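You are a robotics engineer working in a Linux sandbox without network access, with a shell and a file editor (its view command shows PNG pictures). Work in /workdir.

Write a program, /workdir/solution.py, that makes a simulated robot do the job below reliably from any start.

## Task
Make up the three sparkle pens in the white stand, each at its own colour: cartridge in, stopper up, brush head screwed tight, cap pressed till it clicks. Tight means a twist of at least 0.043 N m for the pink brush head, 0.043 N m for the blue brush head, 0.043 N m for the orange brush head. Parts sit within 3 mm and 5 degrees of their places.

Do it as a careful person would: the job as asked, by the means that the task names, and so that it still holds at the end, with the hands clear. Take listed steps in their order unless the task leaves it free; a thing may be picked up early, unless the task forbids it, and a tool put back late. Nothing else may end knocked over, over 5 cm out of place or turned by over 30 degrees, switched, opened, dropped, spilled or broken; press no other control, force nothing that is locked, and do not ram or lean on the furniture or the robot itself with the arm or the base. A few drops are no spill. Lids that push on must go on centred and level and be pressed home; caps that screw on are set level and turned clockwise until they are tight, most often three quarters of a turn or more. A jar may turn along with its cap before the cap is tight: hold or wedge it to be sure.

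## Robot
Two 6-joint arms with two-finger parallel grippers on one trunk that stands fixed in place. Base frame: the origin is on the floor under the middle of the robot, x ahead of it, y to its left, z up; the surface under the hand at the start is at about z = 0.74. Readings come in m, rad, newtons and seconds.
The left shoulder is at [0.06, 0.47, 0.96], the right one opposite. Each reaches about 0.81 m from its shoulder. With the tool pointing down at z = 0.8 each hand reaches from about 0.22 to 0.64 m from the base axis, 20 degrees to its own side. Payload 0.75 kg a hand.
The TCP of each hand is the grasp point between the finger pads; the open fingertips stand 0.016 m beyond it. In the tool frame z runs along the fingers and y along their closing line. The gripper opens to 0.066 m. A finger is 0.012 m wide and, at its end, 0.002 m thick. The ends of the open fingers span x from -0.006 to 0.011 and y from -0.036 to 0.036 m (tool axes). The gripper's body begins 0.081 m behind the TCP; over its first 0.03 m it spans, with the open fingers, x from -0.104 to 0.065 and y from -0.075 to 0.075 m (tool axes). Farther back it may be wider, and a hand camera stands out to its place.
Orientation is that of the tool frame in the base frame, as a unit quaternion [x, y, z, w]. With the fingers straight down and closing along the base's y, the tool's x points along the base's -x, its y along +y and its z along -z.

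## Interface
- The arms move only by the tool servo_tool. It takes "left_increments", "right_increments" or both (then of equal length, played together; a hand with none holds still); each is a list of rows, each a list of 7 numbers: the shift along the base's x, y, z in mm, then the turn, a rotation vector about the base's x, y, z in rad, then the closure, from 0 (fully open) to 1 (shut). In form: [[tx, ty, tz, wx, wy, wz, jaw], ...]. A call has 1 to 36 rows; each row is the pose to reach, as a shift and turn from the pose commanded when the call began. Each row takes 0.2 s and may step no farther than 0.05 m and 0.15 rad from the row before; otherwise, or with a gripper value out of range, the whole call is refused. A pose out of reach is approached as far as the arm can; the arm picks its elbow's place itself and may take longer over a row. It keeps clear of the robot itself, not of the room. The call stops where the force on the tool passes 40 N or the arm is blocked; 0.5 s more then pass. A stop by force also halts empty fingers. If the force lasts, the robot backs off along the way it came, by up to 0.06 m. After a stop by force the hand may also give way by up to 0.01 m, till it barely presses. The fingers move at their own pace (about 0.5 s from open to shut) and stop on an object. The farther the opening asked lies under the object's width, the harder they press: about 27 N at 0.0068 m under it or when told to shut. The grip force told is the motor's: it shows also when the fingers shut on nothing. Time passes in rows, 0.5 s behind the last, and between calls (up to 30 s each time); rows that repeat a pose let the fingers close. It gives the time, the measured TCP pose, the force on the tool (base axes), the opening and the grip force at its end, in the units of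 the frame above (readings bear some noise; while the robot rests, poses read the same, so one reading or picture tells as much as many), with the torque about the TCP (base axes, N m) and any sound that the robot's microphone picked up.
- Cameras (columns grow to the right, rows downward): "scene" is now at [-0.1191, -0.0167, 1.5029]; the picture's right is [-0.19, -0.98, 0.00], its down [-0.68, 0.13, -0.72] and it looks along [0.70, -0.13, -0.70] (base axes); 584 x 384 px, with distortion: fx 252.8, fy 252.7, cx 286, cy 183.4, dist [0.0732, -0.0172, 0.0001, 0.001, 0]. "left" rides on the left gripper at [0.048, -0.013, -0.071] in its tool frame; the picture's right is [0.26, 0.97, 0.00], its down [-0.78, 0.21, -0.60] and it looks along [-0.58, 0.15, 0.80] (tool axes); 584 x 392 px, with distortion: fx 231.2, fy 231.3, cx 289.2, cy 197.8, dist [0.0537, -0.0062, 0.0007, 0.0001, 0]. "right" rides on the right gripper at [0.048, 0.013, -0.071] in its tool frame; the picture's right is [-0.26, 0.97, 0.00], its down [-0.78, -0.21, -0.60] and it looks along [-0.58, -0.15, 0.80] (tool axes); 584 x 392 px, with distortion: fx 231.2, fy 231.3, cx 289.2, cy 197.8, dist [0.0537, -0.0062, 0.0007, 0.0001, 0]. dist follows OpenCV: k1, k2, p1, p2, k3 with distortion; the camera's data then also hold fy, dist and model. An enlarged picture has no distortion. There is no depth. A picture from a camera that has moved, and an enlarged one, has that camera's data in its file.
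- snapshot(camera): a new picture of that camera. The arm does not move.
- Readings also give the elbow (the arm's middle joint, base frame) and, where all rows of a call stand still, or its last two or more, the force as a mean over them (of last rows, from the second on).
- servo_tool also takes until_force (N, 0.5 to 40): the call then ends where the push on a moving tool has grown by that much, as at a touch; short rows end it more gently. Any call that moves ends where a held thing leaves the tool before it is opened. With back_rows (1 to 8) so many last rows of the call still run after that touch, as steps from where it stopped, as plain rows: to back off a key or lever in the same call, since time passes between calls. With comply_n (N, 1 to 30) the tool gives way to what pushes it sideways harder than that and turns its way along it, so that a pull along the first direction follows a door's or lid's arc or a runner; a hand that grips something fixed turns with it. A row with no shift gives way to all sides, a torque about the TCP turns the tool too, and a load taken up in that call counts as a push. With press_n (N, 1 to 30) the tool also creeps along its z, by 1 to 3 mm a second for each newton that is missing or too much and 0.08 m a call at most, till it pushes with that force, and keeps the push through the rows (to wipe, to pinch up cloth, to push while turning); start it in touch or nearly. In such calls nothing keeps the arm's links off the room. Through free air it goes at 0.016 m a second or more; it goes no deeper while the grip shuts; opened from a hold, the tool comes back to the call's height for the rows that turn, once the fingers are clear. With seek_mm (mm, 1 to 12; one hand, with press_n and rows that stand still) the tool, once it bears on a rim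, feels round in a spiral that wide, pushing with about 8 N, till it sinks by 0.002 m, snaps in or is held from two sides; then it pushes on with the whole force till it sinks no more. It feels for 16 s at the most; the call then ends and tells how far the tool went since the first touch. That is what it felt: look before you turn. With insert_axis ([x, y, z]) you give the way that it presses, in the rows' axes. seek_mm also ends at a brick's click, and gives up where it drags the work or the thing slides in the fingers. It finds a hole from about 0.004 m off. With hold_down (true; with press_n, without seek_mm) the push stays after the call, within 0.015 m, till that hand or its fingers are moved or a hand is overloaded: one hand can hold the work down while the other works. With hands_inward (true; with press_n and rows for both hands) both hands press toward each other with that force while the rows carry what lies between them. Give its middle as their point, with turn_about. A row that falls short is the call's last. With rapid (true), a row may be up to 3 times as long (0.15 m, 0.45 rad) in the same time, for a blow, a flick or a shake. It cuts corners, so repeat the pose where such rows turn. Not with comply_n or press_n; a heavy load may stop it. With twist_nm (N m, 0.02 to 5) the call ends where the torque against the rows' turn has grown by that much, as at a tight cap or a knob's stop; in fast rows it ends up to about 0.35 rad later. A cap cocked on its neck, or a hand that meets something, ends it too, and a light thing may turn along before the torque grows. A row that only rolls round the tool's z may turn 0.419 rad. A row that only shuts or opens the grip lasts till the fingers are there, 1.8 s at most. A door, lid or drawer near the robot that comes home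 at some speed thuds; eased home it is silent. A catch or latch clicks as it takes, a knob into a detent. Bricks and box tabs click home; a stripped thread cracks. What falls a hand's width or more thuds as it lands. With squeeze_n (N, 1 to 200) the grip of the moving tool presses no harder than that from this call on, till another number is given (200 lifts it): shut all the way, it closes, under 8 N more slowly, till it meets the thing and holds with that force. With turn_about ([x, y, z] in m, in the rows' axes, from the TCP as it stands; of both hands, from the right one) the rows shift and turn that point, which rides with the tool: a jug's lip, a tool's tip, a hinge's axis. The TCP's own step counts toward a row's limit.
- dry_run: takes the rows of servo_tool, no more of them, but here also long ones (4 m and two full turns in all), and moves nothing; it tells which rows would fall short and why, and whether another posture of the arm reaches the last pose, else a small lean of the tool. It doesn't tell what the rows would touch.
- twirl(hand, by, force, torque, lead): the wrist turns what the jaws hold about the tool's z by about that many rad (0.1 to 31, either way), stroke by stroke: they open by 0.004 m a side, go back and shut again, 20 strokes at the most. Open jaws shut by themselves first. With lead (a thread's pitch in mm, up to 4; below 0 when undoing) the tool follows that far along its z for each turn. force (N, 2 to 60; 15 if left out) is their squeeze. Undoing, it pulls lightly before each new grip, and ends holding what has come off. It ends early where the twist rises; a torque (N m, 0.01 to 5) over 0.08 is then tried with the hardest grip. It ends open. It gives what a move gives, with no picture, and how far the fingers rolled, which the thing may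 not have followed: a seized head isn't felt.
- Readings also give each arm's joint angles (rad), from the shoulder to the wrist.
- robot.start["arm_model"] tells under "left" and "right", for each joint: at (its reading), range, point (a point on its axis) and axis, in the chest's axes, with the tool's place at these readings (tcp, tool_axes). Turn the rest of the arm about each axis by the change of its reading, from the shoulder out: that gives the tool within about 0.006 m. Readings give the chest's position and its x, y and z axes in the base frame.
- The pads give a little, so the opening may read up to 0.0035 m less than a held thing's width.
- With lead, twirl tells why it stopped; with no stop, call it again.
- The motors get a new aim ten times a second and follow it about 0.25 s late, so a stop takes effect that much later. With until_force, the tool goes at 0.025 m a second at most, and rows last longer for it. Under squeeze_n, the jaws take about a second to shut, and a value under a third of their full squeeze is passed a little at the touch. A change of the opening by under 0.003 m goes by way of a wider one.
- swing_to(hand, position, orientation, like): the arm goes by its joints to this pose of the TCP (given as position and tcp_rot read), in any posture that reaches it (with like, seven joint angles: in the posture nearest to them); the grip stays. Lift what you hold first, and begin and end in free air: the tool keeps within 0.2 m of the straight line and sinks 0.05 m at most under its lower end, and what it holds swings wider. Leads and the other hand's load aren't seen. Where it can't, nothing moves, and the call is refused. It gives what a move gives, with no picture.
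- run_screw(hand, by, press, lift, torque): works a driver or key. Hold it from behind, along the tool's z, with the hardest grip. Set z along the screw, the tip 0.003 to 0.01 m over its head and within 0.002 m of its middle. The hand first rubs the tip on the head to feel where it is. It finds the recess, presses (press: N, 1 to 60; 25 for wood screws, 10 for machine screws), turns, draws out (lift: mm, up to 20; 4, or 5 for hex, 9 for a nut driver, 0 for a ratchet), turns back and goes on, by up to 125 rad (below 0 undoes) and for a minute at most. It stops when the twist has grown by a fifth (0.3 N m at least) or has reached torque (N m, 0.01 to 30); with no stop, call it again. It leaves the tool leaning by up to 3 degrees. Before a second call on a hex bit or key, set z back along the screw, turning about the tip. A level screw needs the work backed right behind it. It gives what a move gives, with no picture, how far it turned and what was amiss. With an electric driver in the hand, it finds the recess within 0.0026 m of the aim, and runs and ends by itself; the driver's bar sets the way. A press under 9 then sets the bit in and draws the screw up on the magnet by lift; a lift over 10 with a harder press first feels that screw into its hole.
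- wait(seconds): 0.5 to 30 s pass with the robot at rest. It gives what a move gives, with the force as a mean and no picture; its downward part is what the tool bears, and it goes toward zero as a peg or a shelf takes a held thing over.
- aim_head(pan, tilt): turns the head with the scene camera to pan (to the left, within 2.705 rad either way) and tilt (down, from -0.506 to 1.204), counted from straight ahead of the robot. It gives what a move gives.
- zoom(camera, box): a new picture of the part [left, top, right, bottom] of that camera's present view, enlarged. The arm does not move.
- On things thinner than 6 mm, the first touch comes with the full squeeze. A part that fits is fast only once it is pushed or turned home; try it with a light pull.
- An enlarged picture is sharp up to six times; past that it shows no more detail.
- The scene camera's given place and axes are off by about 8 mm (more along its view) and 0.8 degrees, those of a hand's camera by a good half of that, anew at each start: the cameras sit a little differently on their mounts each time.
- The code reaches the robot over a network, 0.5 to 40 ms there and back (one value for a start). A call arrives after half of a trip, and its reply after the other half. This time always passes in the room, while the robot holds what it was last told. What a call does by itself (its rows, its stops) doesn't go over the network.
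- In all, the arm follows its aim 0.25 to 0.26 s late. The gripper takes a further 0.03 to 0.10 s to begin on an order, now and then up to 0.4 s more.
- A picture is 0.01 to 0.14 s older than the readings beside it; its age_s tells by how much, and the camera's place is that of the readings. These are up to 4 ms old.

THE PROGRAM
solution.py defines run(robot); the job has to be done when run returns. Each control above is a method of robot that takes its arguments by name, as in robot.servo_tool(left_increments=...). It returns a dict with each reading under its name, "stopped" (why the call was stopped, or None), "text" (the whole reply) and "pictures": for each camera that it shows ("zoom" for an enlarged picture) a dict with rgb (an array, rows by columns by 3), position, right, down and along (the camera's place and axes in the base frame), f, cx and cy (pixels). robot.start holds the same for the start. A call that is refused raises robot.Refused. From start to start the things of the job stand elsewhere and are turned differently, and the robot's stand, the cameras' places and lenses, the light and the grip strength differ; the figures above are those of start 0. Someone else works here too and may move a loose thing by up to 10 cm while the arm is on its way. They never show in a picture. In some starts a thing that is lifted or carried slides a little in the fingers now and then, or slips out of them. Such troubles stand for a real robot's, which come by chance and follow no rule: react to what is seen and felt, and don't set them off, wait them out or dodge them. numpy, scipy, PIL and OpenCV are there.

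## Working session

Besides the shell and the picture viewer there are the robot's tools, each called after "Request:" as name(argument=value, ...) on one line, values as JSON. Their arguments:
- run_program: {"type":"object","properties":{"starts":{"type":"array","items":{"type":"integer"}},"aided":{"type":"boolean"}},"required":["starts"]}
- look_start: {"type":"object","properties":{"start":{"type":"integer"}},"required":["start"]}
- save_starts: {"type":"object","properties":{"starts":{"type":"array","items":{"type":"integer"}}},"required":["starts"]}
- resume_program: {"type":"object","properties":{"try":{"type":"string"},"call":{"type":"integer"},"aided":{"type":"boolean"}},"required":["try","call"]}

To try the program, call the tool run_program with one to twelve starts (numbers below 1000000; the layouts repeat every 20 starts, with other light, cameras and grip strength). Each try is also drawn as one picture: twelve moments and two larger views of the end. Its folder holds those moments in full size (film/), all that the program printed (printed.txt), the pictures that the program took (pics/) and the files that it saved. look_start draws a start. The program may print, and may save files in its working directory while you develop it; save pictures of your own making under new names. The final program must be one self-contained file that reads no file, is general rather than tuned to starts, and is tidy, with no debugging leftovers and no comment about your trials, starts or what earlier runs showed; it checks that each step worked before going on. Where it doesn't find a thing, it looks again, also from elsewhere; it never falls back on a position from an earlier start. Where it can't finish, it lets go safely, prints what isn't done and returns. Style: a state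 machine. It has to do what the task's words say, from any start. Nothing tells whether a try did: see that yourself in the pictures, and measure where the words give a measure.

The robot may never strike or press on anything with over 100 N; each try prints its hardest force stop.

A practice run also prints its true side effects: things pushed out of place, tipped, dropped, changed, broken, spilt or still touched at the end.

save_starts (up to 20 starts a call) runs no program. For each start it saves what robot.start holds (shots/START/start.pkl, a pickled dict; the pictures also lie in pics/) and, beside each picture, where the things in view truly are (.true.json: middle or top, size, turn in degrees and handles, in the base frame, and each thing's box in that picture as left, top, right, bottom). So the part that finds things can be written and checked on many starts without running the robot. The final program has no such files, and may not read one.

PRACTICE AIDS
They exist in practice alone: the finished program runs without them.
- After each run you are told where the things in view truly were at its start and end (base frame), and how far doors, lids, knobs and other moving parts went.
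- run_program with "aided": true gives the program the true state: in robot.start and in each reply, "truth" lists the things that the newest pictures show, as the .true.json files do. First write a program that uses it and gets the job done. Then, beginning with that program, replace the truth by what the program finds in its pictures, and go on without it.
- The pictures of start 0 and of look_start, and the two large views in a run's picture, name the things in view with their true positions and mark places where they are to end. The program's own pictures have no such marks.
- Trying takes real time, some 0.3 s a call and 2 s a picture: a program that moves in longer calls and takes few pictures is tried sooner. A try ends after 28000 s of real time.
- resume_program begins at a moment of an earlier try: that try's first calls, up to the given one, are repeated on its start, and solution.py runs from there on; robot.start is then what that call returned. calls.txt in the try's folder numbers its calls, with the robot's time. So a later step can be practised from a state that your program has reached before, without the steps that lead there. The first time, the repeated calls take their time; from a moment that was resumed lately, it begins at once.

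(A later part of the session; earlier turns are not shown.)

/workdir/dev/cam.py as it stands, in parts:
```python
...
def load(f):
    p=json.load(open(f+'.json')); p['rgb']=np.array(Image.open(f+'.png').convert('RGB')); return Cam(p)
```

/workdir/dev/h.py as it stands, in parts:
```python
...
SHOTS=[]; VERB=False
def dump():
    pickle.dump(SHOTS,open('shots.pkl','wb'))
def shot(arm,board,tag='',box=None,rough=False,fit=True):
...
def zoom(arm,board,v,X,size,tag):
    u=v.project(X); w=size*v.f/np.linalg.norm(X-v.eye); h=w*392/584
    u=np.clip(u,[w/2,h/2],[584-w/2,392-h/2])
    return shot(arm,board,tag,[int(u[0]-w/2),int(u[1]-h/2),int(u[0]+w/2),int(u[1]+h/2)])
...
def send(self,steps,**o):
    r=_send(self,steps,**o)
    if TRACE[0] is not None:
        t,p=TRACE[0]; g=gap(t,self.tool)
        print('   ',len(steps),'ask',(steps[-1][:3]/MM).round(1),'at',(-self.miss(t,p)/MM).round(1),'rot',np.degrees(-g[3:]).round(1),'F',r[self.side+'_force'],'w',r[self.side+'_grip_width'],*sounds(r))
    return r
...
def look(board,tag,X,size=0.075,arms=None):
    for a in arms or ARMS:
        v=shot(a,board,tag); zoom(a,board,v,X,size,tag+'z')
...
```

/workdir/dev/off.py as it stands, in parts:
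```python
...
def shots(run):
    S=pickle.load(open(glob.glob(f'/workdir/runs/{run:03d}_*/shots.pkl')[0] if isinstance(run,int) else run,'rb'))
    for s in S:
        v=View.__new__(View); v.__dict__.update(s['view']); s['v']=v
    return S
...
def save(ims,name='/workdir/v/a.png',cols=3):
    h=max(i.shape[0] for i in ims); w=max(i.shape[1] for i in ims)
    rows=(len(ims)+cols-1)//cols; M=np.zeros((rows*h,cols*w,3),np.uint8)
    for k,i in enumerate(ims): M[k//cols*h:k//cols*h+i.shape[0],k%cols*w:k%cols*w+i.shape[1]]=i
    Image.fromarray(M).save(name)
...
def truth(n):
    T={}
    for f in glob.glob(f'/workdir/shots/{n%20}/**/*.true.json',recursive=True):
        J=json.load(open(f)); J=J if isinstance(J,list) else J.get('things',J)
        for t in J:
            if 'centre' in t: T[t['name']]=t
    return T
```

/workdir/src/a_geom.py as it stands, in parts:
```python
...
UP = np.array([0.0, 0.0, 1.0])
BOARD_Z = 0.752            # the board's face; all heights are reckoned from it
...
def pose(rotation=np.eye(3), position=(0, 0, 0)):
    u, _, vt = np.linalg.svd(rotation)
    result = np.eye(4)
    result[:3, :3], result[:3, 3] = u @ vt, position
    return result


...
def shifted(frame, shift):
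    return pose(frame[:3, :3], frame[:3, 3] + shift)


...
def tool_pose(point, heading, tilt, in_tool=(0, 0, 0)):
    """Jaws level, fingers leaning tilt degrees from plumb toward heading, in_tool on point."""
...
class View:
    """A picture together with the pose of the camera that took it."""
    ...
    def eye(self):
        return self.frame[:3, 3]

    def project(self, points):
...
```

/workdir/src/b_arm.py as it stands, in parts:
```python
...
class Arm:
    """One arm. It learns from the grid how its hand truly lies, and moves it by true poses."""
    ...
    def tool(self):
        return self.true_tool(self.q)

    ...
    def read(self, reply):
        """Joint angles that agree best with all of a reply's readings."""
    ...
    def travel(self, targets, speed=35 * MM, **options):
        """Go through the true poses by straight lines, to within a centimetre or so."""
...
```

```bash
cd /workdir; cat src/b_arm.py
```

```text
# ---------------------------------------------------------------- the arms

JOINTS = [0, 1, 3, 4, 5, 6]                                      # the readings that belong to real joints
SLACK = np.array([4.5, 9.5, 5.0, 2.0, 2.0, 4.5]) * 1e-3          # the lag that friction surely gives each joint, rad
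OPENING = 66 * MM


class Arm:
    """One arm. It learns from the grid how its hand truly lies, and moves it by true poses."""

    # Spread of the unknowns: joint zeros, the arm's foot, the camera's shift and turn on its mount.
    PRIOR = np.r_[np.radians([1, 1, 1, 3, 3, 5]), [15 * MM] * 3, [4 * MM] * 3, np.radians([0.4] * 3)]

    def __init__(self, robot, side):
        self.robot, self.side = robot, side
        model, chest = robot.start["arm_model"][side], np.array(robot.start["chest position"])
        self.axes = unit(np.array(model["axis"])[JOINTS])
        self.points = np.array(model["point"])[JOINTS] + chest
        self.zero = np.array(model["at"])[JOINTS]
        self.limits = np.array(model["range"])[JOINTS]
        self.home = pose(np.array(model["tool_axes"]).T, model["tcp"] + chest)
        self.mount = inverse(self.home) @ View(robot.start["pictures"][side]).told
        self.errors, self.sightings = np.zeros(15), []
        self.load = np.zeros(6)
        self.jaw = 0.0
        self.read(robot.start)

    # kinematics

    def forward(self, q):
        """The tool's pose as the motors tell it, and its Jacobian."""
        rotation, shift, axes, points = np.eye(3), np.zeros(3), [], []
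        for axis, point, angle in zip(self.axes, self.points, q - self.zero):
            axes.append(rotation @ axis)
            points.append(rotation @ point + shift)
            rotation = rotation @ turn(axis * angle)
            shift = points[-1] - rotation @ point
        frame = np.r_[np.c_[rotation, shift], [[0, 0, 0, 1]]] @ self.home
        return frame, np.r_[np.cross(axes, frame[:3, 3] - np.array(points)).T, np.array(axes).T]

    def solve(self, target, q):
        """The joint angles near q that the motors would tell as target."""
        for _ in range(30):
            frame, jacobian = self.forward(q)
            error = gap(target, frame)
            if np.abs(error).max() < 1e-5:
                break
            step = np.linalg.solve(jacobian.T @ jacobian + 1e-6 * np.eye(6), jacobian.T @ error)
            q = q + step * min(1, 0.4 / np.abs(step).max())
        return q

    def true_tool(self, q, errors=None):
        errors = self.errors if errors is None else errors
        return shifted(self.forward(q + errors[:6])[0], errors[6:9])

    def true_mount(self, errors=None):
        return moved(self.mount, (self.errors if errors is None else errors)[9:])

    def joints_for(self, target, q):
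        return self.solve(shifted(target, -self.errors[6:9]), q + self.errors[:6]) - self.errors[:6]

    @property
    def tool(self):
        return self.true_tool(self.q)

    def calibrate(self, q, camera, weight):
        """Take in one sighting of the hand camera's true pose."""
        blur = np.diag([(0.2 * MM) ** 2] * 3 + [1e-3 ** 2] * 3)
        root = np.linalg.cholesky(np.linalg.inv(np.linalg.inv(weight + np.eye(6)) + blur)).T
        self.sightings.append((q, camera, root))
        used = self.sightings[:6] + self.sightings[6:][-14:]

        def misfit(errors):
            mount = self.true_mount(errors)
            return np.array([root @ gap(seen, self.true_tool(q, errors) @ mount) for q, seen, root in used])

        for _ in range(3 if len(used) < 6 else 1):
            base = misfit(self.errors)
            slope = np.stack([(misfit(self.errors + 1e-5 * e) - base) / 1e-5 for e in np.eye(15)], -1)
            trust = 1 / (1 + (base ** 2).mean(1) / 9) if len(used) > 5 else np.ones(len(used))
            normal = np.einsum("n,nki,nkj->ij", trust, slope, slope) + np.diag(self.PRIOR ** -2.0)
            pull = np.einsum("n,nki,nk->i", trust, slope, base) + self.errors / self.PRIOR ** 2
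            self.errors = self.errors - np.linalg.solve(normal, pull)

    # readings and motion

    def read(self, reply):
        """Joint angles that agree best with all of a reply's readings."""
        side = self.side
        q = np.array(reply[side + "_joint angles"])[JOINTS]
        frame, jacobian = self.forward(q)
        told = pose(Rotation.from_quat(reply[side + "_tcp_rot"]).as_matrix(), reply[side + "_position"])
        sharpness = 1 / np.array([6e-5] * 3 + [8e-4] * 3)
        slope = jacobian * sharpness[:, None]
        self.q = q + np.linalg.solve(slope.T @ slope + np.eye(6) / 6e-4 ** 2, slope.T @ (gap(told, frame) * sharpness))
        self.width = reply[side + "_grip_width"]
        self.reply = reply

    def send(self, steps, **options):
        """Play rows of shift and turn, and keep track of how far each joint's friction is taken up."""
        before = self.q
        frame = self.forward(before)[0]
        rows = [[*map(float, step[:3] / MM), *map(float, step[3:]), float(self.jaw)] for step in steps]
        self.read(self.robot.servo_tool(**{self.side + "_increments": rows}, **options))
        asked = self.solve(moved(frame, steps[-1]), self.q) - before
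        made = self.q - before
        self.load = np.clip(self.load + asked - made, -1.2 * SLACK, 1.2 * SLACK)
        slid = (np.abs(made) > 2.5e-3) & (made * asked > 0)
        self.load[slid] = (np.sign(made) * 1.2 * SLACK)[slid]
        return self.reply

    def travel(self, targets, speed=35 * MM, **options):
        """Go through the true poses by straight lines, to within a centimetre or so."""
        q, way = self.q, []
        for start, target in zip([self.tool] + targets, targets):
            leg = gap(target, start)
            count = int(max(np.linalg.norm(leg[:3]) / speed, np.linalg.norm(leg[3:]) / 0.11)) + 1
            for k in range(1, count + 1):
                last, q = q, self.joints_for(moved(start, leg * k / count), q)
                way.append(self.forward(q)[0])
        way[-1] = self.forward(q + np.clip((q - last) / 8e-3, -1, 1) * SLACK - self.load)[0]
        way.append(way[-1])
        origin = self.forward(self.q)[0]
        for first in range(0, len(way), 34):
            batch = way[first:first + 34]
            if self.send([gap(frame, origin) for frame in batch], **options)["stopped"]:
                return False
            origin = batch[-1]
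        return True

    def nudge(self, shift, in_tool, spin=np.zeros(3), pace=4 * MM, **options):
        """Shift a point of the tool a little, asking for as much more as friction will swallow."""
        frame, jacobian = self.forward(self.q)
        to_point = jacobian[:3] + np.cross(jacobian[3:].T, frame[:3, :3] @ in_tool).T
        to_joints = np.linalg.inv(jacobian)
        load = np.clip(self.load, -SLACK, SLACK) + to_joints[:, 3:] @ spin
        ask = np.array(shift, float)
        for _ in range(60):
            pushed = load + to_joints[:, :3] @ ask
            miss = shift - to_point @ (pushed - np.clip(pushed, -SLACK, SLACK))
            ask += 0.7 * miss * (np.linalg.norm(miss) > 0.15 * MM)
        count = int(max(np.linalg.norm(shift) / pace, np.linalg.norm(spin) / 0.04)) + 1
        rows = [np.r_[ask + shift * (k / count - 1), spin * k / count] for k in range(1, count + 1)]
        return self.send(rows, **options)

    def miss(self, target, in_tool):
        return apply(target, in_tool) - apply(self.tool, in_tool)

    def settle(self, target, in_tool, within=0.5 * MM, height=1.5 * MM, angle=0.014, tries=12):
        """Bring a point of the tool to where it lies in the target pose."""
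        for k in range(tries):
            miss, spin = self.miss(target, in_tool), gap(target, self.tool)[3:]
            level = np.linalg.norm(spin) < angle or k > tries / 2
            if level and np.linalg.norm(miss[:2]) < within and abs(miss[2]) < height:
                return True
            if 0 < miss[2] < height:
                miss[2] = 0
            self.nudge(0.85 * miss, in_tool, spin * (not level))
        return False

    def lower(self, target, in_tool, step=3 * MM, give=7 * MM, steer=0.7):
        """Sink to the target in steps, keeping plumb over it. False where something bears the tool first."""
        unanswered = 0
        while unanswered < give:
            miss = self.miss(target, in_tool)
            if miss[2] > -0.6 * MM:
                return True
            sink = np.clip(-miss[2], 1.0 * MM, step)
            self.nudge(np.r_[steer * miss[:2], -sink], in_tool)
            unanswered = max(0, unanswered + sink - 2 * (self.miss(target, in_tool)[2] - miss[2]))
        return False

    def set_jaws(self, width, **options):
        self.jaw = float(np.clip(1 - width / OPENING, 0, 1))
        return self.send([np.zeros(6)] * 2, **options)
```

```bash
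cd /workdir; cat dev/h.py dev/off.py
```

```text
import pickle
np.set_printoptions(suppress=True,precision=2,linewidth=200)
SHOTS=[]; VERB=False
def dump():
    pickle.dump(SHOTS,open('shots.pkl','wb'))
def shot(arm,board,tag='',box=None,rough=False,fit=True):
    r=arm.robot.zoom(camera=arm.side,box=box) if box else arm.robot.snapshot(camera=arm.side)
    v=View(r['pictures']['zoom' if box else arm.side]); q=arm.solve(v.told@inverse(arm.mount),arm.q)
    v.frame=arm.true_tool(q)@arm.true_mount(); pred=v.frame
    if fit and not box:
        f=fit_grid(v,board,np.array([0.165,0.36]),rough)
        if f is None: print(tag,'no grid')
        else:
            v.frame=f[0]; arm.calibrate(q,*f); g=gap(v.frame,pred); g2=gap(v.frame,arm.true_tool(q)@arm.true_mount())
            VERB and print(tag,arm.side,'innov',g[:3]/MM,np.degrees(g[3:]),'post',g2[:3]/MM,'dq',(arm.forward(q)[0]-arm.forward(arm.q)[0])[:3,3]/MM)
        arm.fix=v.frame@inverse(arm.true_tool(q)@arm.true_mount())
    elif hasattr(arm,'fix'): v.frame=arm.fix@v.frame
    SHOTS.append(dict(tag=tag,view=dict(v.__dict__),side=arm.side,tools={a.side:a.tool for a in ARMS},widths={a.side:a.width for a in ARMS}))
    return v
def zoom(arm,board,v,X,size,tag):
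    u=v.project(X); w=size*v.f/np.linalg.norm(X-v.eye); h=w*392/584
    u=np.clip(u,[w/2,h/2],[584-w/2,392-h/2])
    return shot(arm,board,tag,[int(u[0]-w/2),int(u[1]-h/2),int(u[0]+w/2),int(u[1]+h/2)])
def setup(robot):
    global ARMS
    T={t['name']:np.array(t['centre']) for t in robot.start['truth'] if 'centre' in t}
    c=T['pink pen barrel']+[-0.07,-0.21,0]; c[2]=BOARD_Z; board=pose(np.eye(3),c)
    L,R=ARMS=Arm(robot,'left'),Arm(robot,'right')
    for a,s in((L,1),(R,-1)): a.travel([shifted(a.tool,UP*(1.05-a.tool[2,3])),tool_pose(np.array([0.30,s*0.45,1.05]),0,0)])
    for a,s in((L,1),(R,-1)):
        for k,(p,h,t) in enumerate([((0.36,0.14,0.95),-35,0),((0.36,0.14,0.95),-85,5),((0.33,0.2,0.93),5,15),((0.38,0.06,0.92),-55,40),((0.33,0.10,0.93),-20,30)]):
            a.travel([tool_pose(np.array(p)*[1,s,1],h*s,t)]); a.send([np.zeros(6)]); shot(a,board,'cal',rough=k<3)
        print(np.degrees(a.errors[:6]),a.errors[6:12]/MM,np.degrees(a.errors[12:]))
        a.travel([tool_pose(np.array([0.30,s*0.35,1.0]),0,10)])
    return T,board,L,R
TRACE=[None]
_send=Arm.send
def send(self,steps,**o):
    r=_send(self,steps,**o)
    if TRACE[0] is not None:
        t,p=TRACE[0]; g=gap(t,self.tool)
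        print('   ',len(steps),'ask',(steps[-1][:3]/MM).round(1),'at',(-self.miss(t,p)/MM).round(1),'rot',np.degrees(-g[3:]).round(1),'F',r[self.side+'_force'],'w',r[self.side+'_grip_width'],*sounds(r))
    return r
Arm.send=send
def observe(O,board,X,heading,dist=0.17,elev=30):
    "camera of O looks at X, which shows between the fingertips and the picture's middle"
    h,e=np.radians([heading,elev]); eye=X-dist*np.array([np.cos(e)*np.cos(h),np.cos(e)*np.sin(h),-np.sin(e)])
    return tool_pose(eye,heading,72-elev,O.mount[:3,3])

def checkpoint(name,**state):
    rb=[a.robot for a in ARMS]
    for a in ARMS: a.robot=None
    pickle.dump(dict(state,arms=[a.__dict__ for a in ARMS]),open(name+'.pkl','wb'))
    for a,r in zip(ARMS,rb): a.robot=r
    print('CHECK',name,max(a.reply['clock'] for a in ARMS))
def restore(robot,path):
    global ARMS
    st=pickle.load(open(path,'rb')); ARMS=[]
    for d in st['arms']:
        a=Arm.__new__(Arm); a.__dict__.update(d); a.robot=robot; ARMS.append(a)
    return st,ARMS[0],ARMS[1]
G=np.array([4.5,0,5])*MM
def pick(A,base,zg,h,th,w,G=G,sq=200,up=0.11,hz=0.045):
    g=tool_pose(base+UP*zg,h,th,G); A.set_jaws(w,squeeze_n=sq); A.travel([shifted(g,UP*0.12),shifted(g,UP*(hz+0.015))])
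    A.settle(shifted(g,UP*hz),G,within=1*MM,height=3*MM); A.lower(g,G,step=12*MM); A.settle(g,G)
    A.set_jaws(0); held=inverse(A.tool)@pose(np.eye(3),base); foot=held[:3,3]; print('picked',A.width,A.reply[A.side+'_finger_force'],A.miss(g,G)/MM)
    for k in range(3): A.nudge(np.r_[A.miss(g,foot)[:2],10*MM],foot)
    A.travel([shifted(g,UP*up)]); return held
def hover(A,held,S,yaw,z=3*MM):
    want=pose(turn([0,0,np.radians(yaw)]),S)@inverse(held); foot=held[:3,3]
    A.travel([shifted(A.tool,UP*max(0,want[2,3]+0.05-A.tool[2,3])),shifted(want,UP*0.05),shifted(want,UP*0.03)])
    A.settle(shifted(want,UP*0.012),foot,within=1*MM,height=3*MM); A.lower(shifted(want,UP*(z+1*MM)),foot); print('hover',A.settle(shifted(want,UP*z),foot,within=0.4*MM),A.miss(want,foot)/MM)
    return want,foot
def look(board,tag,X,size=0.075,arms=None):
    for a in arms or ARMS:
        v=shot(a,board,tag); zoom(a,board,v,X,size,tag+'z')
def park(A): A.travel([shifted(A.tool,UP*max(0,0.97-A.tool[2,3])),tool_pose(np.array([0.30,0.35 if A.side=='left' else -0.35,1.0]),0,10)])
def sounds(r): return [l for l in r['text'].split('\n') if not l.startswith(('left','right','chest','head pan','clock'))]
def tr(robot,name):
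    r=robot.snapshot(camera='scene'); t=[t for t in r['truth'] if t['name']==name]
    return (t[0]['centre'],t[0]['yaw'],t[0]['tilt']) if t else None
import pickle,sys,os
sys.path.insert(0,'/workdir')
import glob
exec(open('/workdir/src/a_geom.py').read())
np.set_printoptions(suppress=True,precision=2,linewidth=200)
from PIL import Image
def shots(run):
    S=pickle.load(open(glob.glob(f'/workdir/runs/{run:03d}_*/shots.pkl')[0] if isinstance(run,int) else run,'rb'))
    for s in S:
        v=View.__new__(View); v.__dict__.update(s['view']); s['v']=v
    return S
def rectify(v,centre,ex,ey,half,res):
    "picture on the plane through centre with axes ex (right), ey (up)"
    nx,ny=int(half[0]/res),int(half[1]/res)
    gx,gy=np.meshgrid(np.arange(-nx,nx+1)*res,-np.arange(-ny,ny+1)*res)
    P=centre+gx[...,None]*ex+gy[...,None]*ey
    im=sample(v.rgb,v.project(P)).copy()
    return im,(nx,ny)
def ruled(v,centre,ex,ey,half,res,step=2*MM):
    im,(nx,ny)=rectify(v,centre,ex,ey,half,res); ov=im.copy()
    for k in range(-60,61):
        c=(255,255,0) if k%5==0 else (0,255,255)
        x=int(round(nx+k*step/res)); y=int(round(ny-k*step/res))
        if 0<=x<im.shape[1]: ov[:,x]=c
        if 0<=y<im.shape[0]: ov[y,:]=c
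    im=(0.75*im+0.25*ov).astype(np.uint8); cv2.circle(im,(nx,ny),3,(255,0,0),-1)
    return im
def side(v,centre,half,res):
    d=centre-v.eye; d[2]=0; d=unit(d); return ruled(v,centre,np.cross(d,UP),UP,half,res)
def top(v,centre,half,res): return ruled(v,centre,np.array([0,-1.,0]),np.array([1.,0,0]),half,res)
def save(ims,name='/workdir/v/a.png',cols=3):
    h=max(i.shape[0] for i in ims); w=max(i.shape[1] for i in ims)
    rows=(len(ims)+cols-1)//cols; M=np.zeros((rows*h,cols*w,3),np.uint8)
    for k,i in enumerate(ims): M[k//cols*h:k//cols*h+i.shape[0],k%cols*w:k%cols*w+i.shape[1]]=i
    Image.fromarray(M).save(name)
exec(open('/workdir/src/b_arm.py').read())
class Fake:
    def __init__(s,n): s.start=pickle.load(open(f'/workdir/shots/{n%20}/start.pkl','rb'))
import json
def truth(n):
    T={}
    for f in glob.glob(f'/workdir/shots/{n%20}/**/*.true.json',recursive=True):
        J=json.load(open(f)); J=J if isinstance(J,list) else J.get('things',J)
        for t in J:
            if 'centre' in t: T[t['name']]=t
    return T
```

```bash
cd /workdir; cat > /tmp/t.py <<'E'
exec(open('/workdir/dev/off.py').read())
for n in range(20):
    T=truth(n)
    b=np.array(T['pink pen barrel']['centre'])+[-0.07,-0.21,0] if 'pink pen barrel' in T else None
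    s=''
    for k,t in T.items():
        if 'head' in k or 'cap' in k:
            c=np.array(t['centre'])
            s+=' %s%s(%.0f,%.0f,%.0f%s)'%(k[0],'H' if 'head' in k else 'C',(c[0]-b[0])*1e3,(c[1]-b[1])*1e3,c[2]*1e3,' t%s'%t.get('tilt') if t.get('tilt') else '')
    print(n,b[:2].round(3),s)
T=truth(18)
for k,t in T.items(): print(k,{a:b for a,b in t.items() if a!='name'})
E
python3 /tmp/t.py; ls shots/0 shots/0/pics
```

```text
0 [0.45 0.07]  pH(-19,-279,776) pC(-98,-248,770) bH(74,-109,776) bC(-108,-320,770) oH(26,-203,776) oC(-105,-110,770)
1 [0.4  0.12]  pH(163,-297,776) pC(-27,-231,770) bH(117,-179,776) bC(-35,-307,770) oH(164,-239,776) oC(-86,-191,770)
2 [0.45 0.02]  pH(40,-250,776) pC(-157,-229,770) bH(70,-155,776) bC(-68,-356,770) oH(79,-192,776) oC(-12,-158,770)
3 [ 0.45 -0.03]  pH(9,-335,776) pC(-23,-150,770) bH(47,-122,776) bC(-86,-313,770) oH(120,-231,776) oC(-31,-102,770)
4 [ 0.45 -0.08]  pH(95,-294,776) pC(-20,-175,770) bH(96,-89,776) bC(-10,-275,770) oH(106,-248,776) oC(-48,-129,770)
5 [ 0.35 -0.08]  pH(127,-275,776) pC(-80,-211,770) bH(-19,-195,776) bC(-73,-303,770) oH(27,-237,776) oC(-35,-90,770)
6 [0.4  0.07]  pH(112,-331,776) pC(-12,-228,770) bH(31,-168,776) bC(-49,-387,748 t90) oH(150,-229,776) oC(-69,-188,770)
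7 [ 0.4  -0.03]  pH(70,-336,776) pC(18,-195,770) bH(58,-164,776) bC(-2,-311,770) oH(68,-244,776) oC(16,-141,770)
8 [0.35 0.02]  pH(137,-329,776) pC(-73,-207,770) bH(125,-143,776) bC(-19,-308,770) oH(19,-235,776) oC(-14,-99,770)
9 [0.5  0.02]  pH(6,-321,776) pC(-60,-210,770) bH(-19,-188,776) bC(-123,-299,770) oH(92,-230,776) oC(-117,-129,770)
10 [ 0.5  -0.03]  pH(-3,-301,776) pC(-130,-214,770) bH(125,-160,776) bC(-29,-354,770) oH(42,-217,776) oC(-113,-169,770)
11 [0.45 0.07]  pH(22,-238,776) pC(-110,-187,770) bH(101,-40,776) bC(-59,-233,770) oH(108,-196,776) oC(-30,-43,770)
12 [ 0.45 -0.08]  pH(94,-243,776) pC(-60,-210,770) bH(-13,-154,776) bC(-114,-292,770) oH(112,-198,776) oC(-69,-108,770)
13 [0.4  0.07]  pH(140,-255,776) pC(-83,-188,770) bH(-10,-141,776) bC(-109,-261,770) oH(45,-193,776) oC(-28,-97,770)
14 [0.45 0.07]  pH(-18,-322,776) pC(-144,-209,770) bH(-44,-172,776) bC(-131,-268,770) oH(-14,-231,776) oC(-104,-169,770)
15 [ 0.35 -0.08]  pH(91,-398,749 t90) pC(-26,-231,770) bH(125,-176,776) bC(-59,-303,770) oH(112,-254,776) oC(-28,-110,770)
16 [ 0.4  -0.03]  pH(124,-271,776) pC(-4,-213,770) bH(38,-164,776) bC(-116,-251,770) oH(117,-216,776) oC(-98,-105,770)
17 [0.4  0.02]  pH(12,-306,776) pC(-115,-154,770) bH(85,-129,776) bC(-37,-253,770) oH(107,-179,776) oC(-96,-87,770)
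18 [0.4  0.02]  pH(118,-249,776) pC(14,-190,770) bH(55,-108,776) bC(20,-227,770) oH(196,-178,749 t90) oC(-30,-150,770)
19 [0.4  0.07]  pH(-19,-283,776) pC(-125,-157,770) bH(-1,-139,776) bC(-111,-232,770) oH(75,-171,776) oC(-45,-46,770)
pink pen barrel {'centre': [0.47, 0.23, 0.797], 'size': [0.017, 0.02, 0.09], 'yaw': -90.0, 'tilt': 0, 'foot_top_z': [0.752, 0.842], 'box': [279, 171, 290, 200]}
pink ink cartridge {'centre': [0.34, 0.175, 0.793], 'size': [0.008, 0.008, 0.082], 'yaw': -90.0, 'tilt': 0, 'foot_top_z': [0.752, 0.834], 'box': [263, 94, 270, 111]}
blue pen barrel {'centre': [0.47, 0.175, 0.797], 'size': [0.017, 0.02, 0.09], 'yaw': -76.0, 'tilt': 0, 'foot_top_z': [0.752, 0.842], 'box': [246, 165, 260, 195]}
blue ink cartridge {'centre': [0.34, 0.285, 0.793], 'size': [0.008, 0.008, 0.082], 'yaw': -90.0, 'tilt': 0, 'foot_top_z': [0.752, 0.834], 'box': [332, 110, 346, 130]}
orange pen barrel {'centre': [0.47, 0.285, 0.797], 'size': [0.017, 0.02, 0.09], 'yaw': -110.0, 'tilt': 0, 'foot_top_z': [0.752, 0.842], 'box': [307, 176, 322, 206]}
orange ink cartridge {'centre': [0.34, 0.23, 0.793], 'size': [0.008, 0.008, 0.082], 'yaw': -90.0, 'tilt': 0, 'foot_top_z': [0.752, 0.834], 'box': [299, 102, 309, 121]}
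pink brush head {'centre': [0.518, -0.229, 0.776], 'size': [0.018, 0.018, 0.048], 'yaw': -174.0, 'tilt': 0, 'foot_top_z': [0.752, 0.8], 'box': [-17, 137, 10, 153]}
pink brush cap {'centre': [0.414, -0.17, 0.77], 'size': [0.017, 0.017, 0.036], 'yaw': -127.0, 'tilt': 0, 'foot_top_z': [0.752, 0.788], 'box': [-12, 76, 29, 96]}
blue brush head {'centre': [0.455, -0.088, 0.776], 'size': [0.018, 0.018, 0.048], 'yaw': -32.0, 'tilt': 0, 'foot_top_z': [0.752, 0.8], 'box': [74, 120, 102, 137]}
blue brush cap {'centre': [0.42, -0.207, 0.77], 'size': [0.017, 0.017, 0.036], 'yaw': 57.0, 'tilt': 0, 'foot_top_z': [0.752, 0.788], 'box': [-19, 74, -4, 90]}
orange brush head {'centre': [0.596, -0.158, 0.749], 'size': [0.018, 0.018, 0.048], 'yaw': 91.0, 'tilt': 90, 'foot_top_z': [0.738, 0.76]}
orange brush cap {'centre': [0.37, -0.13, 0.77], 'size': [0.017, 0.017, 0.036], 'yaw': 38.0, 'tilt': 0, 'foot_top_z': [0.752, 0.788], 'box': [12, 49, 51, 68]}
pen stand {'centre': [0.44, 0.02, 0.767], 'size': [0.156, 0.052, 0.03], 'yaw': -90.0, 'tilt': 0, 'foot_top_z': [0.752, 0.782], 'box': [99, 106, 215, 153]}
black project board {'centre': [0.4, 0.02, 0.756], 'size': [0.72, 0.33, 0.032], 'yaw': -90.0, 'tilt': 0, 'foot_top_z': [0.74, 0.772], 'box': [-23, -11, 421, 219]}
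address label {'centre': [0.526, 0.46, 0.815], 'size': [0.06, 0.085, 0.0], 'yaw': -90.0, 'tilt': 0, 'foot_top_z': [0.814, 0.816]}
shots/0:
pics
start.pkl

shots/0/pics:
000_left.json
000_left.png
000_left.true.json
000_right.json
000_right.png
000_right.true.json
000_scene.json
000_scene.png
000_scene.true.json
```

```bash
cd /workdir; cat dev/e10.py dev/e11.py dev/e12.py dev/e13.py dev/e14.py dev/e15.py
```

```text
def run(robot):
    T,board,L,R=setup(robot); c=board[:3,3]
    G=np.array([4.5,0,5])*MM; th=25
    B=T['pink pen barrel']*[1,1,0]+[0,0,0.818]; S=T['pen stand']*[1,1,0]+[0,0.05,0.782]
    R.travel([observe(R,board,S+UP*0.01,45)]); L.set_jaws(0.032)
    g=tool_pose(B,0,th,G); L.travel([shifted(g,UP*0.12),shifted(g,UP*0.06)]); TRACE[0]=g,G
    print('settle',L.settle(shifted(g,UP*0.045),G,within=1*MM,height=3*MM)); shot(L,board,'pre')
    print('lower',L.lower(g,G,step=12*MM),L.settle(g,G)); v=shot(L,board,'around')
    L.set_jaws(0); foot=apply(inverse(L.tool),B*[1,1,0]+UP*0.752); held=inverse(L.tool)@pose(np.eye(3),B*[1,1,0]+UP*0.752); print('foot',foot/MM); v=shot(L,board,'held')
    for k in range(3): L.nudge(np.r_[L.miss(g,foot)[:2],10*MM],foot)
    TRACE[0]=None
    L.travel([shifted(g,UP*0.11)]); shot(L,board,'lifted')
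    want=pose(turn([0,0,np.radians(-60)]),S)@inverse(held)
    L.travel([shifted(want,UP*0.09),shifted(want,UP*0.03)]); TRACE[0]=want,foot
    print('settle',L.settle(shifted(want,UP*0.012),foot,within=1*MM,height=3*MM)); print(L.lower(shifted(want,UP*0.004),foot),L.settle(shifted(want,UP*0.003),foot,within=0.35*MM))
    def look(tag):
        for a in (L,R):
            v=shot(a,board,tag); zoom(a,board,v,S+UP*0.012,0.075,tag+'z')
    look('hover')
    print('lower',L.lower(shifted(want,-UP*0.006),foot,step=1.5*MM)); look('in')
    print('lower',L.lower(shifted(want,-UP*0.03),foot,steer=0.3)); look('down')
    L.set_jaws(0.03); TRACE[0]=None; L.travel([shifted(L.tool,UP*0.08)]); look('free')
    dump()
def run(robot):
    T,board,L,R=setup(robot); c=board[:3,3]; base=lambda n:T[n]*[1,1,0]+UP*0.752
    S=T['pen stand']*[1,1,0]+[0,-0.05,0.782]; N=S+UP*0.066
    R.travel([observe(R,board,S+UP*0.04,45)])
    held=pick(L,base('orange pen barrel'),0.066,-20,25,0.032)
    want,foot=hover(L,held,S,-40); look(board,'bhover',S+UP*0.012)
    print('lower',L.lower(shifted(want,-UP*0.022),foot,step=2*MM,steer=0.4,give=4*MM),L.miss(want,foot)/MM)
    L.set_jaws(0.03); L.travel([shifted(L.tool,UP*0.08)]); look(board,'bfree',N-UP*0.01)
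    held=pick(L,base('orange ink cartridge'),0.079,-30,25,0.024,G=np.array([5,0,9])*MM,sq=12)
    want,foot=hover(L,held,N,-20); look(board,'chover',N+UP*0.005); TRACE[0]=want,foot
    print('lower',L.lower(shifted(want,-UP*0.008),foot,step=2*MM,steer=0.4,give=4*MM)); look(board,'cin',N+UP*0.005)
    print('lower',L.lower(shifted(want,-UP*0.066),foot,step=10*MM,steer=0.4,give=12*MM)); TRACE[0]=None;  look(board,'cdown',N+UP*0.005)
    L.set_jaws(0.024); L.travel([shifted(L.tool,UP*0.05)]); look(board,'cfree',N)
    L.travel([shifted(L.tool,UP*0.05),observe(L,board,N,-45)])
    R.travel([shifted(R.tool,UP*0.05)])
    held=pick(R,base('orange brush head'),0.014,40,28,0.034,G=np.array([5,0,9])*MM,up=0.15)
    want,foot=hover(R,held,N,10); look(board,'hhover',N+UP*0.012); checkpoint('head',held=held,want=want,N=N,T=T,board=board); TRACE[0]=want,foot
    print('lower',R.lower(shifted(want,-UP*0.010),foot,step=1.5*MM,steer=0.4,give=6*MM)); look(board,'hon',N+UP*0.012)
    R.set_jaws(0.034); TRACE[0]=None; look(board,'hfree',N+UP*0.012)
    dump()
def run(robot):
    st,L,R=restore(robot,'/workdir/runs/016_start0/head.pkl'); N,board=st['N'],st['board']; R.set_jaws(0.034)
    L.send([np.zeros(6)]); Gh=np.array([5,0,9])*MM; th=35
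    robot.aim_head(pan=0.0,tilt=0.8)
    R.travel([shifted(R.tool,UP*0.03)]); X=N+UP*0.011
    arc=lambda a,b:[tool_pose(X,h,th,Gh) for h in np.linspace(a,b,int(abs(a-b)/6)+2)[1:]]
    R.travel([shifted(tool_pose(X,90,th,Gh),UP*0.04)])
    for k in range(12):
        g=tool_pose(X,90,th,Gh)
        if k: R.travel(arc(10,90))
        else: R.lower(g,Gh,step=10*MM)
        R.settle(g,Gh,within=0.8*MM,tries=5); R.set_jaws(0,squeeze_n=6); out=[]
        for h in (90,70,50,30):
            R.travel(arc(h,h-20)); r=R.reply
            out.append(f"{(-R.miss(g,Gh)/MM).round(1)} {r['right_torque'][2]} {sounds(r) or ''}")
        w=R.width; R.set_jaws(0.032); print(k,w,*out,tr(robot,'orange brush head'))
        look(board,'turn',N,0.06,[R])
    dump()
def run(robot):
    st,L,R=restore(robot,'/workdir/runs/016_start0/head.pkl'); N,board=st['N'],st['board']; R.set_jaws(0.034)
    L.send([np.zeros(6)]); Gh=np.array([5,0,9])*MM; th=35; X=N+UP*0.007
    arc=lambda a,b:[tool_pose(X,h,th,Gh) for h in np.linspace(a,b,int(abs(a-b)/6)+2)[1:]]
    R.travel(arc(10,50)); 
    for k,sq in enumerate([3,3,3,4,6,6,9,12,16,20,27,27]):
        g=tool_pose(X,90,th,Gh); R.travel(arc(50,90))
        R.settle(g,Gh,within=0.8*MM,tries=5); R.set_jaws(0,squeeze_n=sq); out=[]; ff=R.reply['right_finger_force']
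        for h in (90,80,70,60):
            R.travel(arc(h,h-10)); r=R.reply
            out.append(f"{r['right_torque'][2]} {sounds(r) or ''}")
        w=R.width; y=tr(robot,'orange brush head'),tr(robot,'orange pen barrel'); R.set_jaws(0.032); print(sq,ff,w,*out,y,tr(robot,'orange brush head')[1])
    look(board,'turn',N,0.06,[R])
def run(robot):
    st,L,R=restore(robot,'/workdir/runs/016_start0/head.pkl'); N,board,T=st['N'],st['board'],st['T']; R.set_jaws(0.034)
    L.send([np.zeros(6)]); base=lambda n:T[n]*[1,1,0]+UP*0.752
    R.travel([shifted(R.tool,UP*0.07)]); L.travel([shifted(L.tool,UP*0.02)])
    held=pick(R,base('orange brush cap'),0.026,45,28,0.032,G=np.array([5,0,7])*MM,up=0.17)
    C=N+UP*0.040+[0,-0.0005,0]
    want,foot=hover(R,held,C,5); look(board,'hover',C); TRACE[0]=want,foot
    print('lower',R.lower(shifted(want,-UP*0.032),foot,step=3*MM,steer=0.5,give=6*MM)); look(board,'on',C-UP*0.02)
    for k in range(14):
        R.send([np.r_[0.5*R.miss(want,foot)[:2],-3*MM,0,0,0]])
        if sounds(R.reply): print(R.reply.keys()); break
    look(board,'pressed',C-UP*0.02); print(tr(robot,'orange brush cap'))
    R.nudge(UP*MM,foot); R.set_jaws(0.034); TRACE[0]=None;R.travel([shifted(R.tool,UP*0.05)]);  look(board,'free',C-UP*0.02)
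    dump()
def run(robot):
    global ARMS
    L,R=ARMS=Arm(robot,'left'),Arm(robot,'right')
    T={t['name']:np.array(t['centre']) for t in robot.start['truth'] if 'centre' in t}
    for a,s in((L,1),(R,-1)): a.travel([shifted(a.tool,UP*(1.05-a.tool[2,3])),tool_pose(np.array([0.26,s*0.50,1.05]),0,0)])
    robot.aim_head(pan=0,tilt=0.85)
    def keep(tag,r,k): SHOTS.append(dict(tag=tag,view=dict(View(r['pictures'][k]).__dict__),truth=r.get('truth'))); return View(r['pictures'][k])
    r=robot.snapshot(camera='scene'); v=keep('scene',r,'scene'); S=[np.array(t['centre']) for t in r['truth'] if t['name']=='pen stand'][0]
    for tag,dy,size in(('board',0,0.80),('lefthalf',0.17,0.42),('righthalf',-0.19,0.42)):
        X=S+[-0.04,dy,0]; u=v.project(X); w=size*v.f/np.linalg.norm(X-v.eye)*1.15; h=w*384/584; u=np.clip(u,[w/2,h/2],[584-w/2,384-h/2])
        keep(tag,robot.zoom(camera='scene',box=[int(u[0]-w/2),int(u[1]-h/2),int(u[0]+w/2),int(u[1]+h/2)]),'zoom')
    for a,s in((L,1),(R,-1)):
        a.travel([tool_pose(S*[1,1,0]+[-0.08,s*0.08,0.95],-s*40,5)]); keep(a.side,robot.snapshot(camera=a.side),a.side)
        a.travel([tool_pose(S*[1,1,0]+[-0.08,s*0.20,0.92],s*5,10)]); keep(a.side+'2',robot.snapshot(camera=a.side),a.side)
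        a.travel([tool_pose(np.array([0.26,s*0.50,1.05]),0,0)])
    dump()
```

```bash
cd /workdir; cat > /tmp/t.py <<'E'
exec(open('/workdir/dev/off.py').read())
S=shots('/workdir/runs/022_start5/shots.pkl')
save([s['v'].rgb for s in S],cols=3)
print([s['tag'] for s in S])
E
python3 /tmp/t.py
```

```text
['scene', 'board', 'lefthalf', 'righthalf', 'left', 'left2', 'right', 'right2']
```

View /workdir/v/a.png

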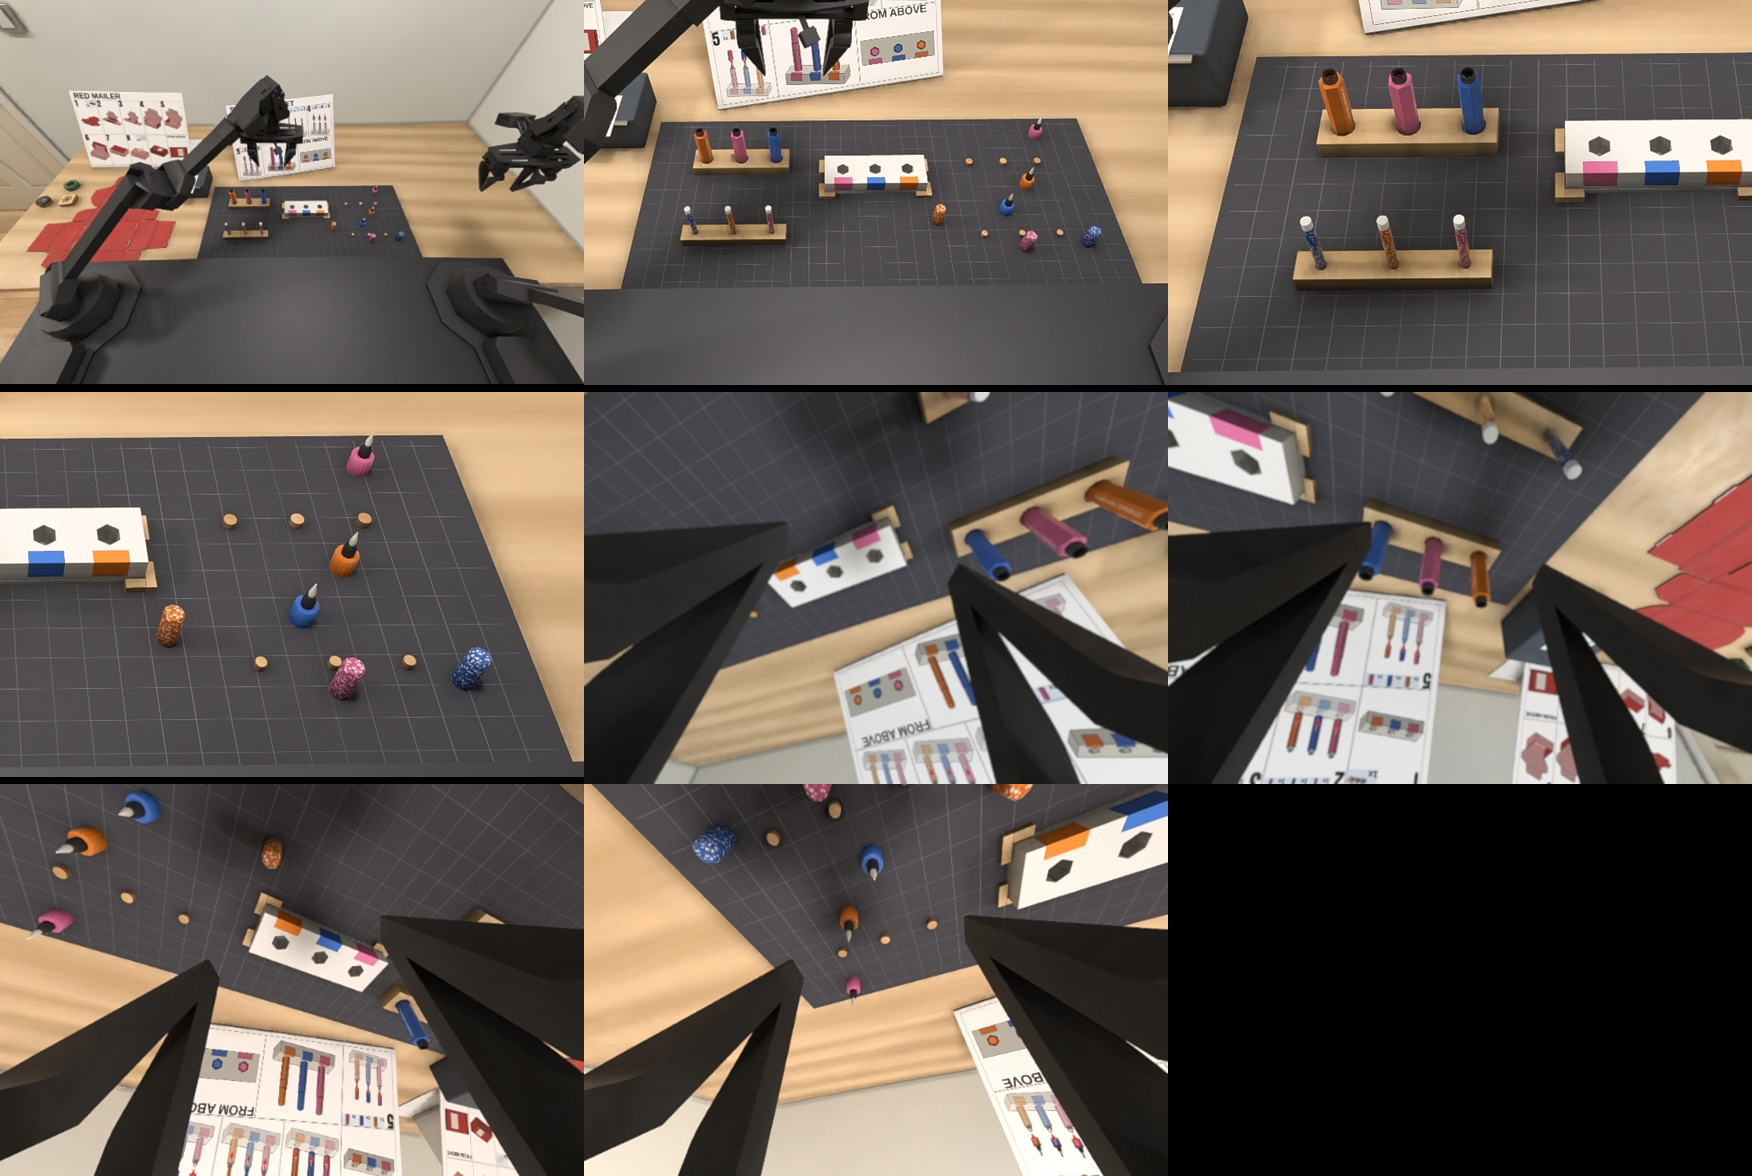

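```bash
cd /workdir; cat > dev/e16.py <<'E'
import glob,json
def known(robot):
    best=None
    for n in range(20):
        s=pickle.load(open(f'/workdir/shots/{n}/start.pkl','rb'))
        d=sum(np.abs(np.array(s[k])-robot.start[k]).sum() for k in('left_position','right_position'))
        if best is None or d<best[0]: best=d,n
    T={}
    for f in glob.glob(f'/workdir/shots/{best[1]}/pics/*.true.json'):
        J=json.load(open(f)); J=J if isinstance(J,list) else J.get('things',J)
        for t in J:
            if 'centre' in t: T[t['name']]=t
    print('layout',best); return T
def run(robot):
    global ARMS
    T=known(robot); L,R=ARMS=Arm(robot,'left'),Arm(robot,'right')
    c=np.array(T['pink pen barrel']['centre'])+[-0.07,-0.21,0]; c[2]=BOARD_Z; board=pose(np.eye(3),c); S=c+[0.04,0,0.03]
    park=lambda a,s:a.travel([shifted(a.tool,UP*(1.05-a.tool[2,3])),tool_pose(np.array([0.30,s*0.56,1.08]),s*10,0)])
    for a,s in((L,1),(R,-1)): park(a,s)
    robot.aim_head(pan=0,tilt=0.85)
    def keep(tag,r,k): SHOTS.append(dict(tag=tag,view=dict(View(r['pictures'][k]).__dict__))); return View(r['pictures'][k])
    v=keep('scene',robot.snapshot(camera='scene'),'scene')
    lying=[np.array(t['centre']) for k,t in T.items() if t.get('tilt') and 'brush' in k]
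    for tag,X,size in [('board',c,0.92),('lefthalf',c+[0.03,0.2,0],0.56),('righthalf',c+[0.03,-0.2,0],0.56)]+[('lying',X,0.25) for X in lying]:
        u=v.project(X); w=size*v.f/np.linalg.norm(X-v.eye); h=w*384/584; u=np.clip(u,[w/2,h/2],[584-w/2,384-h/2])
        keep(tag,robot.zoom(camera='scene',box=[int(u[0]-w/2),int(u[1]-h/2),int(u[0]+w/2),int(u[1]+h/2)]),'zoom')
    for a,s in((L,1),(R,-1)):
        for k,(p,h,t) in enumerate([((-0.12,0.10,0.17),-40,5),((-0.08,0.14,0.17),-85,5),((-0.13,0.2,0.15),5,15),((-0.08,0.08,0.14),-55,40),((-0.13,0.10,0.15),-20,30)]):
            a.travel([tool_pose(S+np.array(p)*[1,s,1],h*s,t)]); a.send([np.zeros(6)]); shot(a,board,'cal',rough=k<3)
        for name in ['pink pen barrel','pink ink cartridge','orange ink cartridge'] if s>0 else ['orange brush head','pink brush cap']:
            X=np.array(T[name]['centre']); h=np.degrees(np.arctan2(X[1]-s*0.47,X[0]-0.06))
            a.travel([tool_pose(X*[1,1,0]+UP*(0.89 if s>0 else 0.85),h,30)]); look(board,name,X,0.13 if s>0 else 0.08,[a])
        if s<0:
            for X in lying:
                h=np.degrees(np.arctan2(X[1]-s*0.47,X[0]-0.06))
                for dh in(-60,0,60):
                    a.travel([tool_pose(X+UP*0.09-0.03*np.array([np.cos(np.radians(h+dh)),np.sin(np.radians(h+dh)),0]),h+dh,20)]); look(board,'lying',X,0.08,[a])
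        park(a,s)
    dump()
E
cat src/a_geom.py src/b_arm.py dev/h.py dev/e16.py > solution.py
```

```text
(no output)
```

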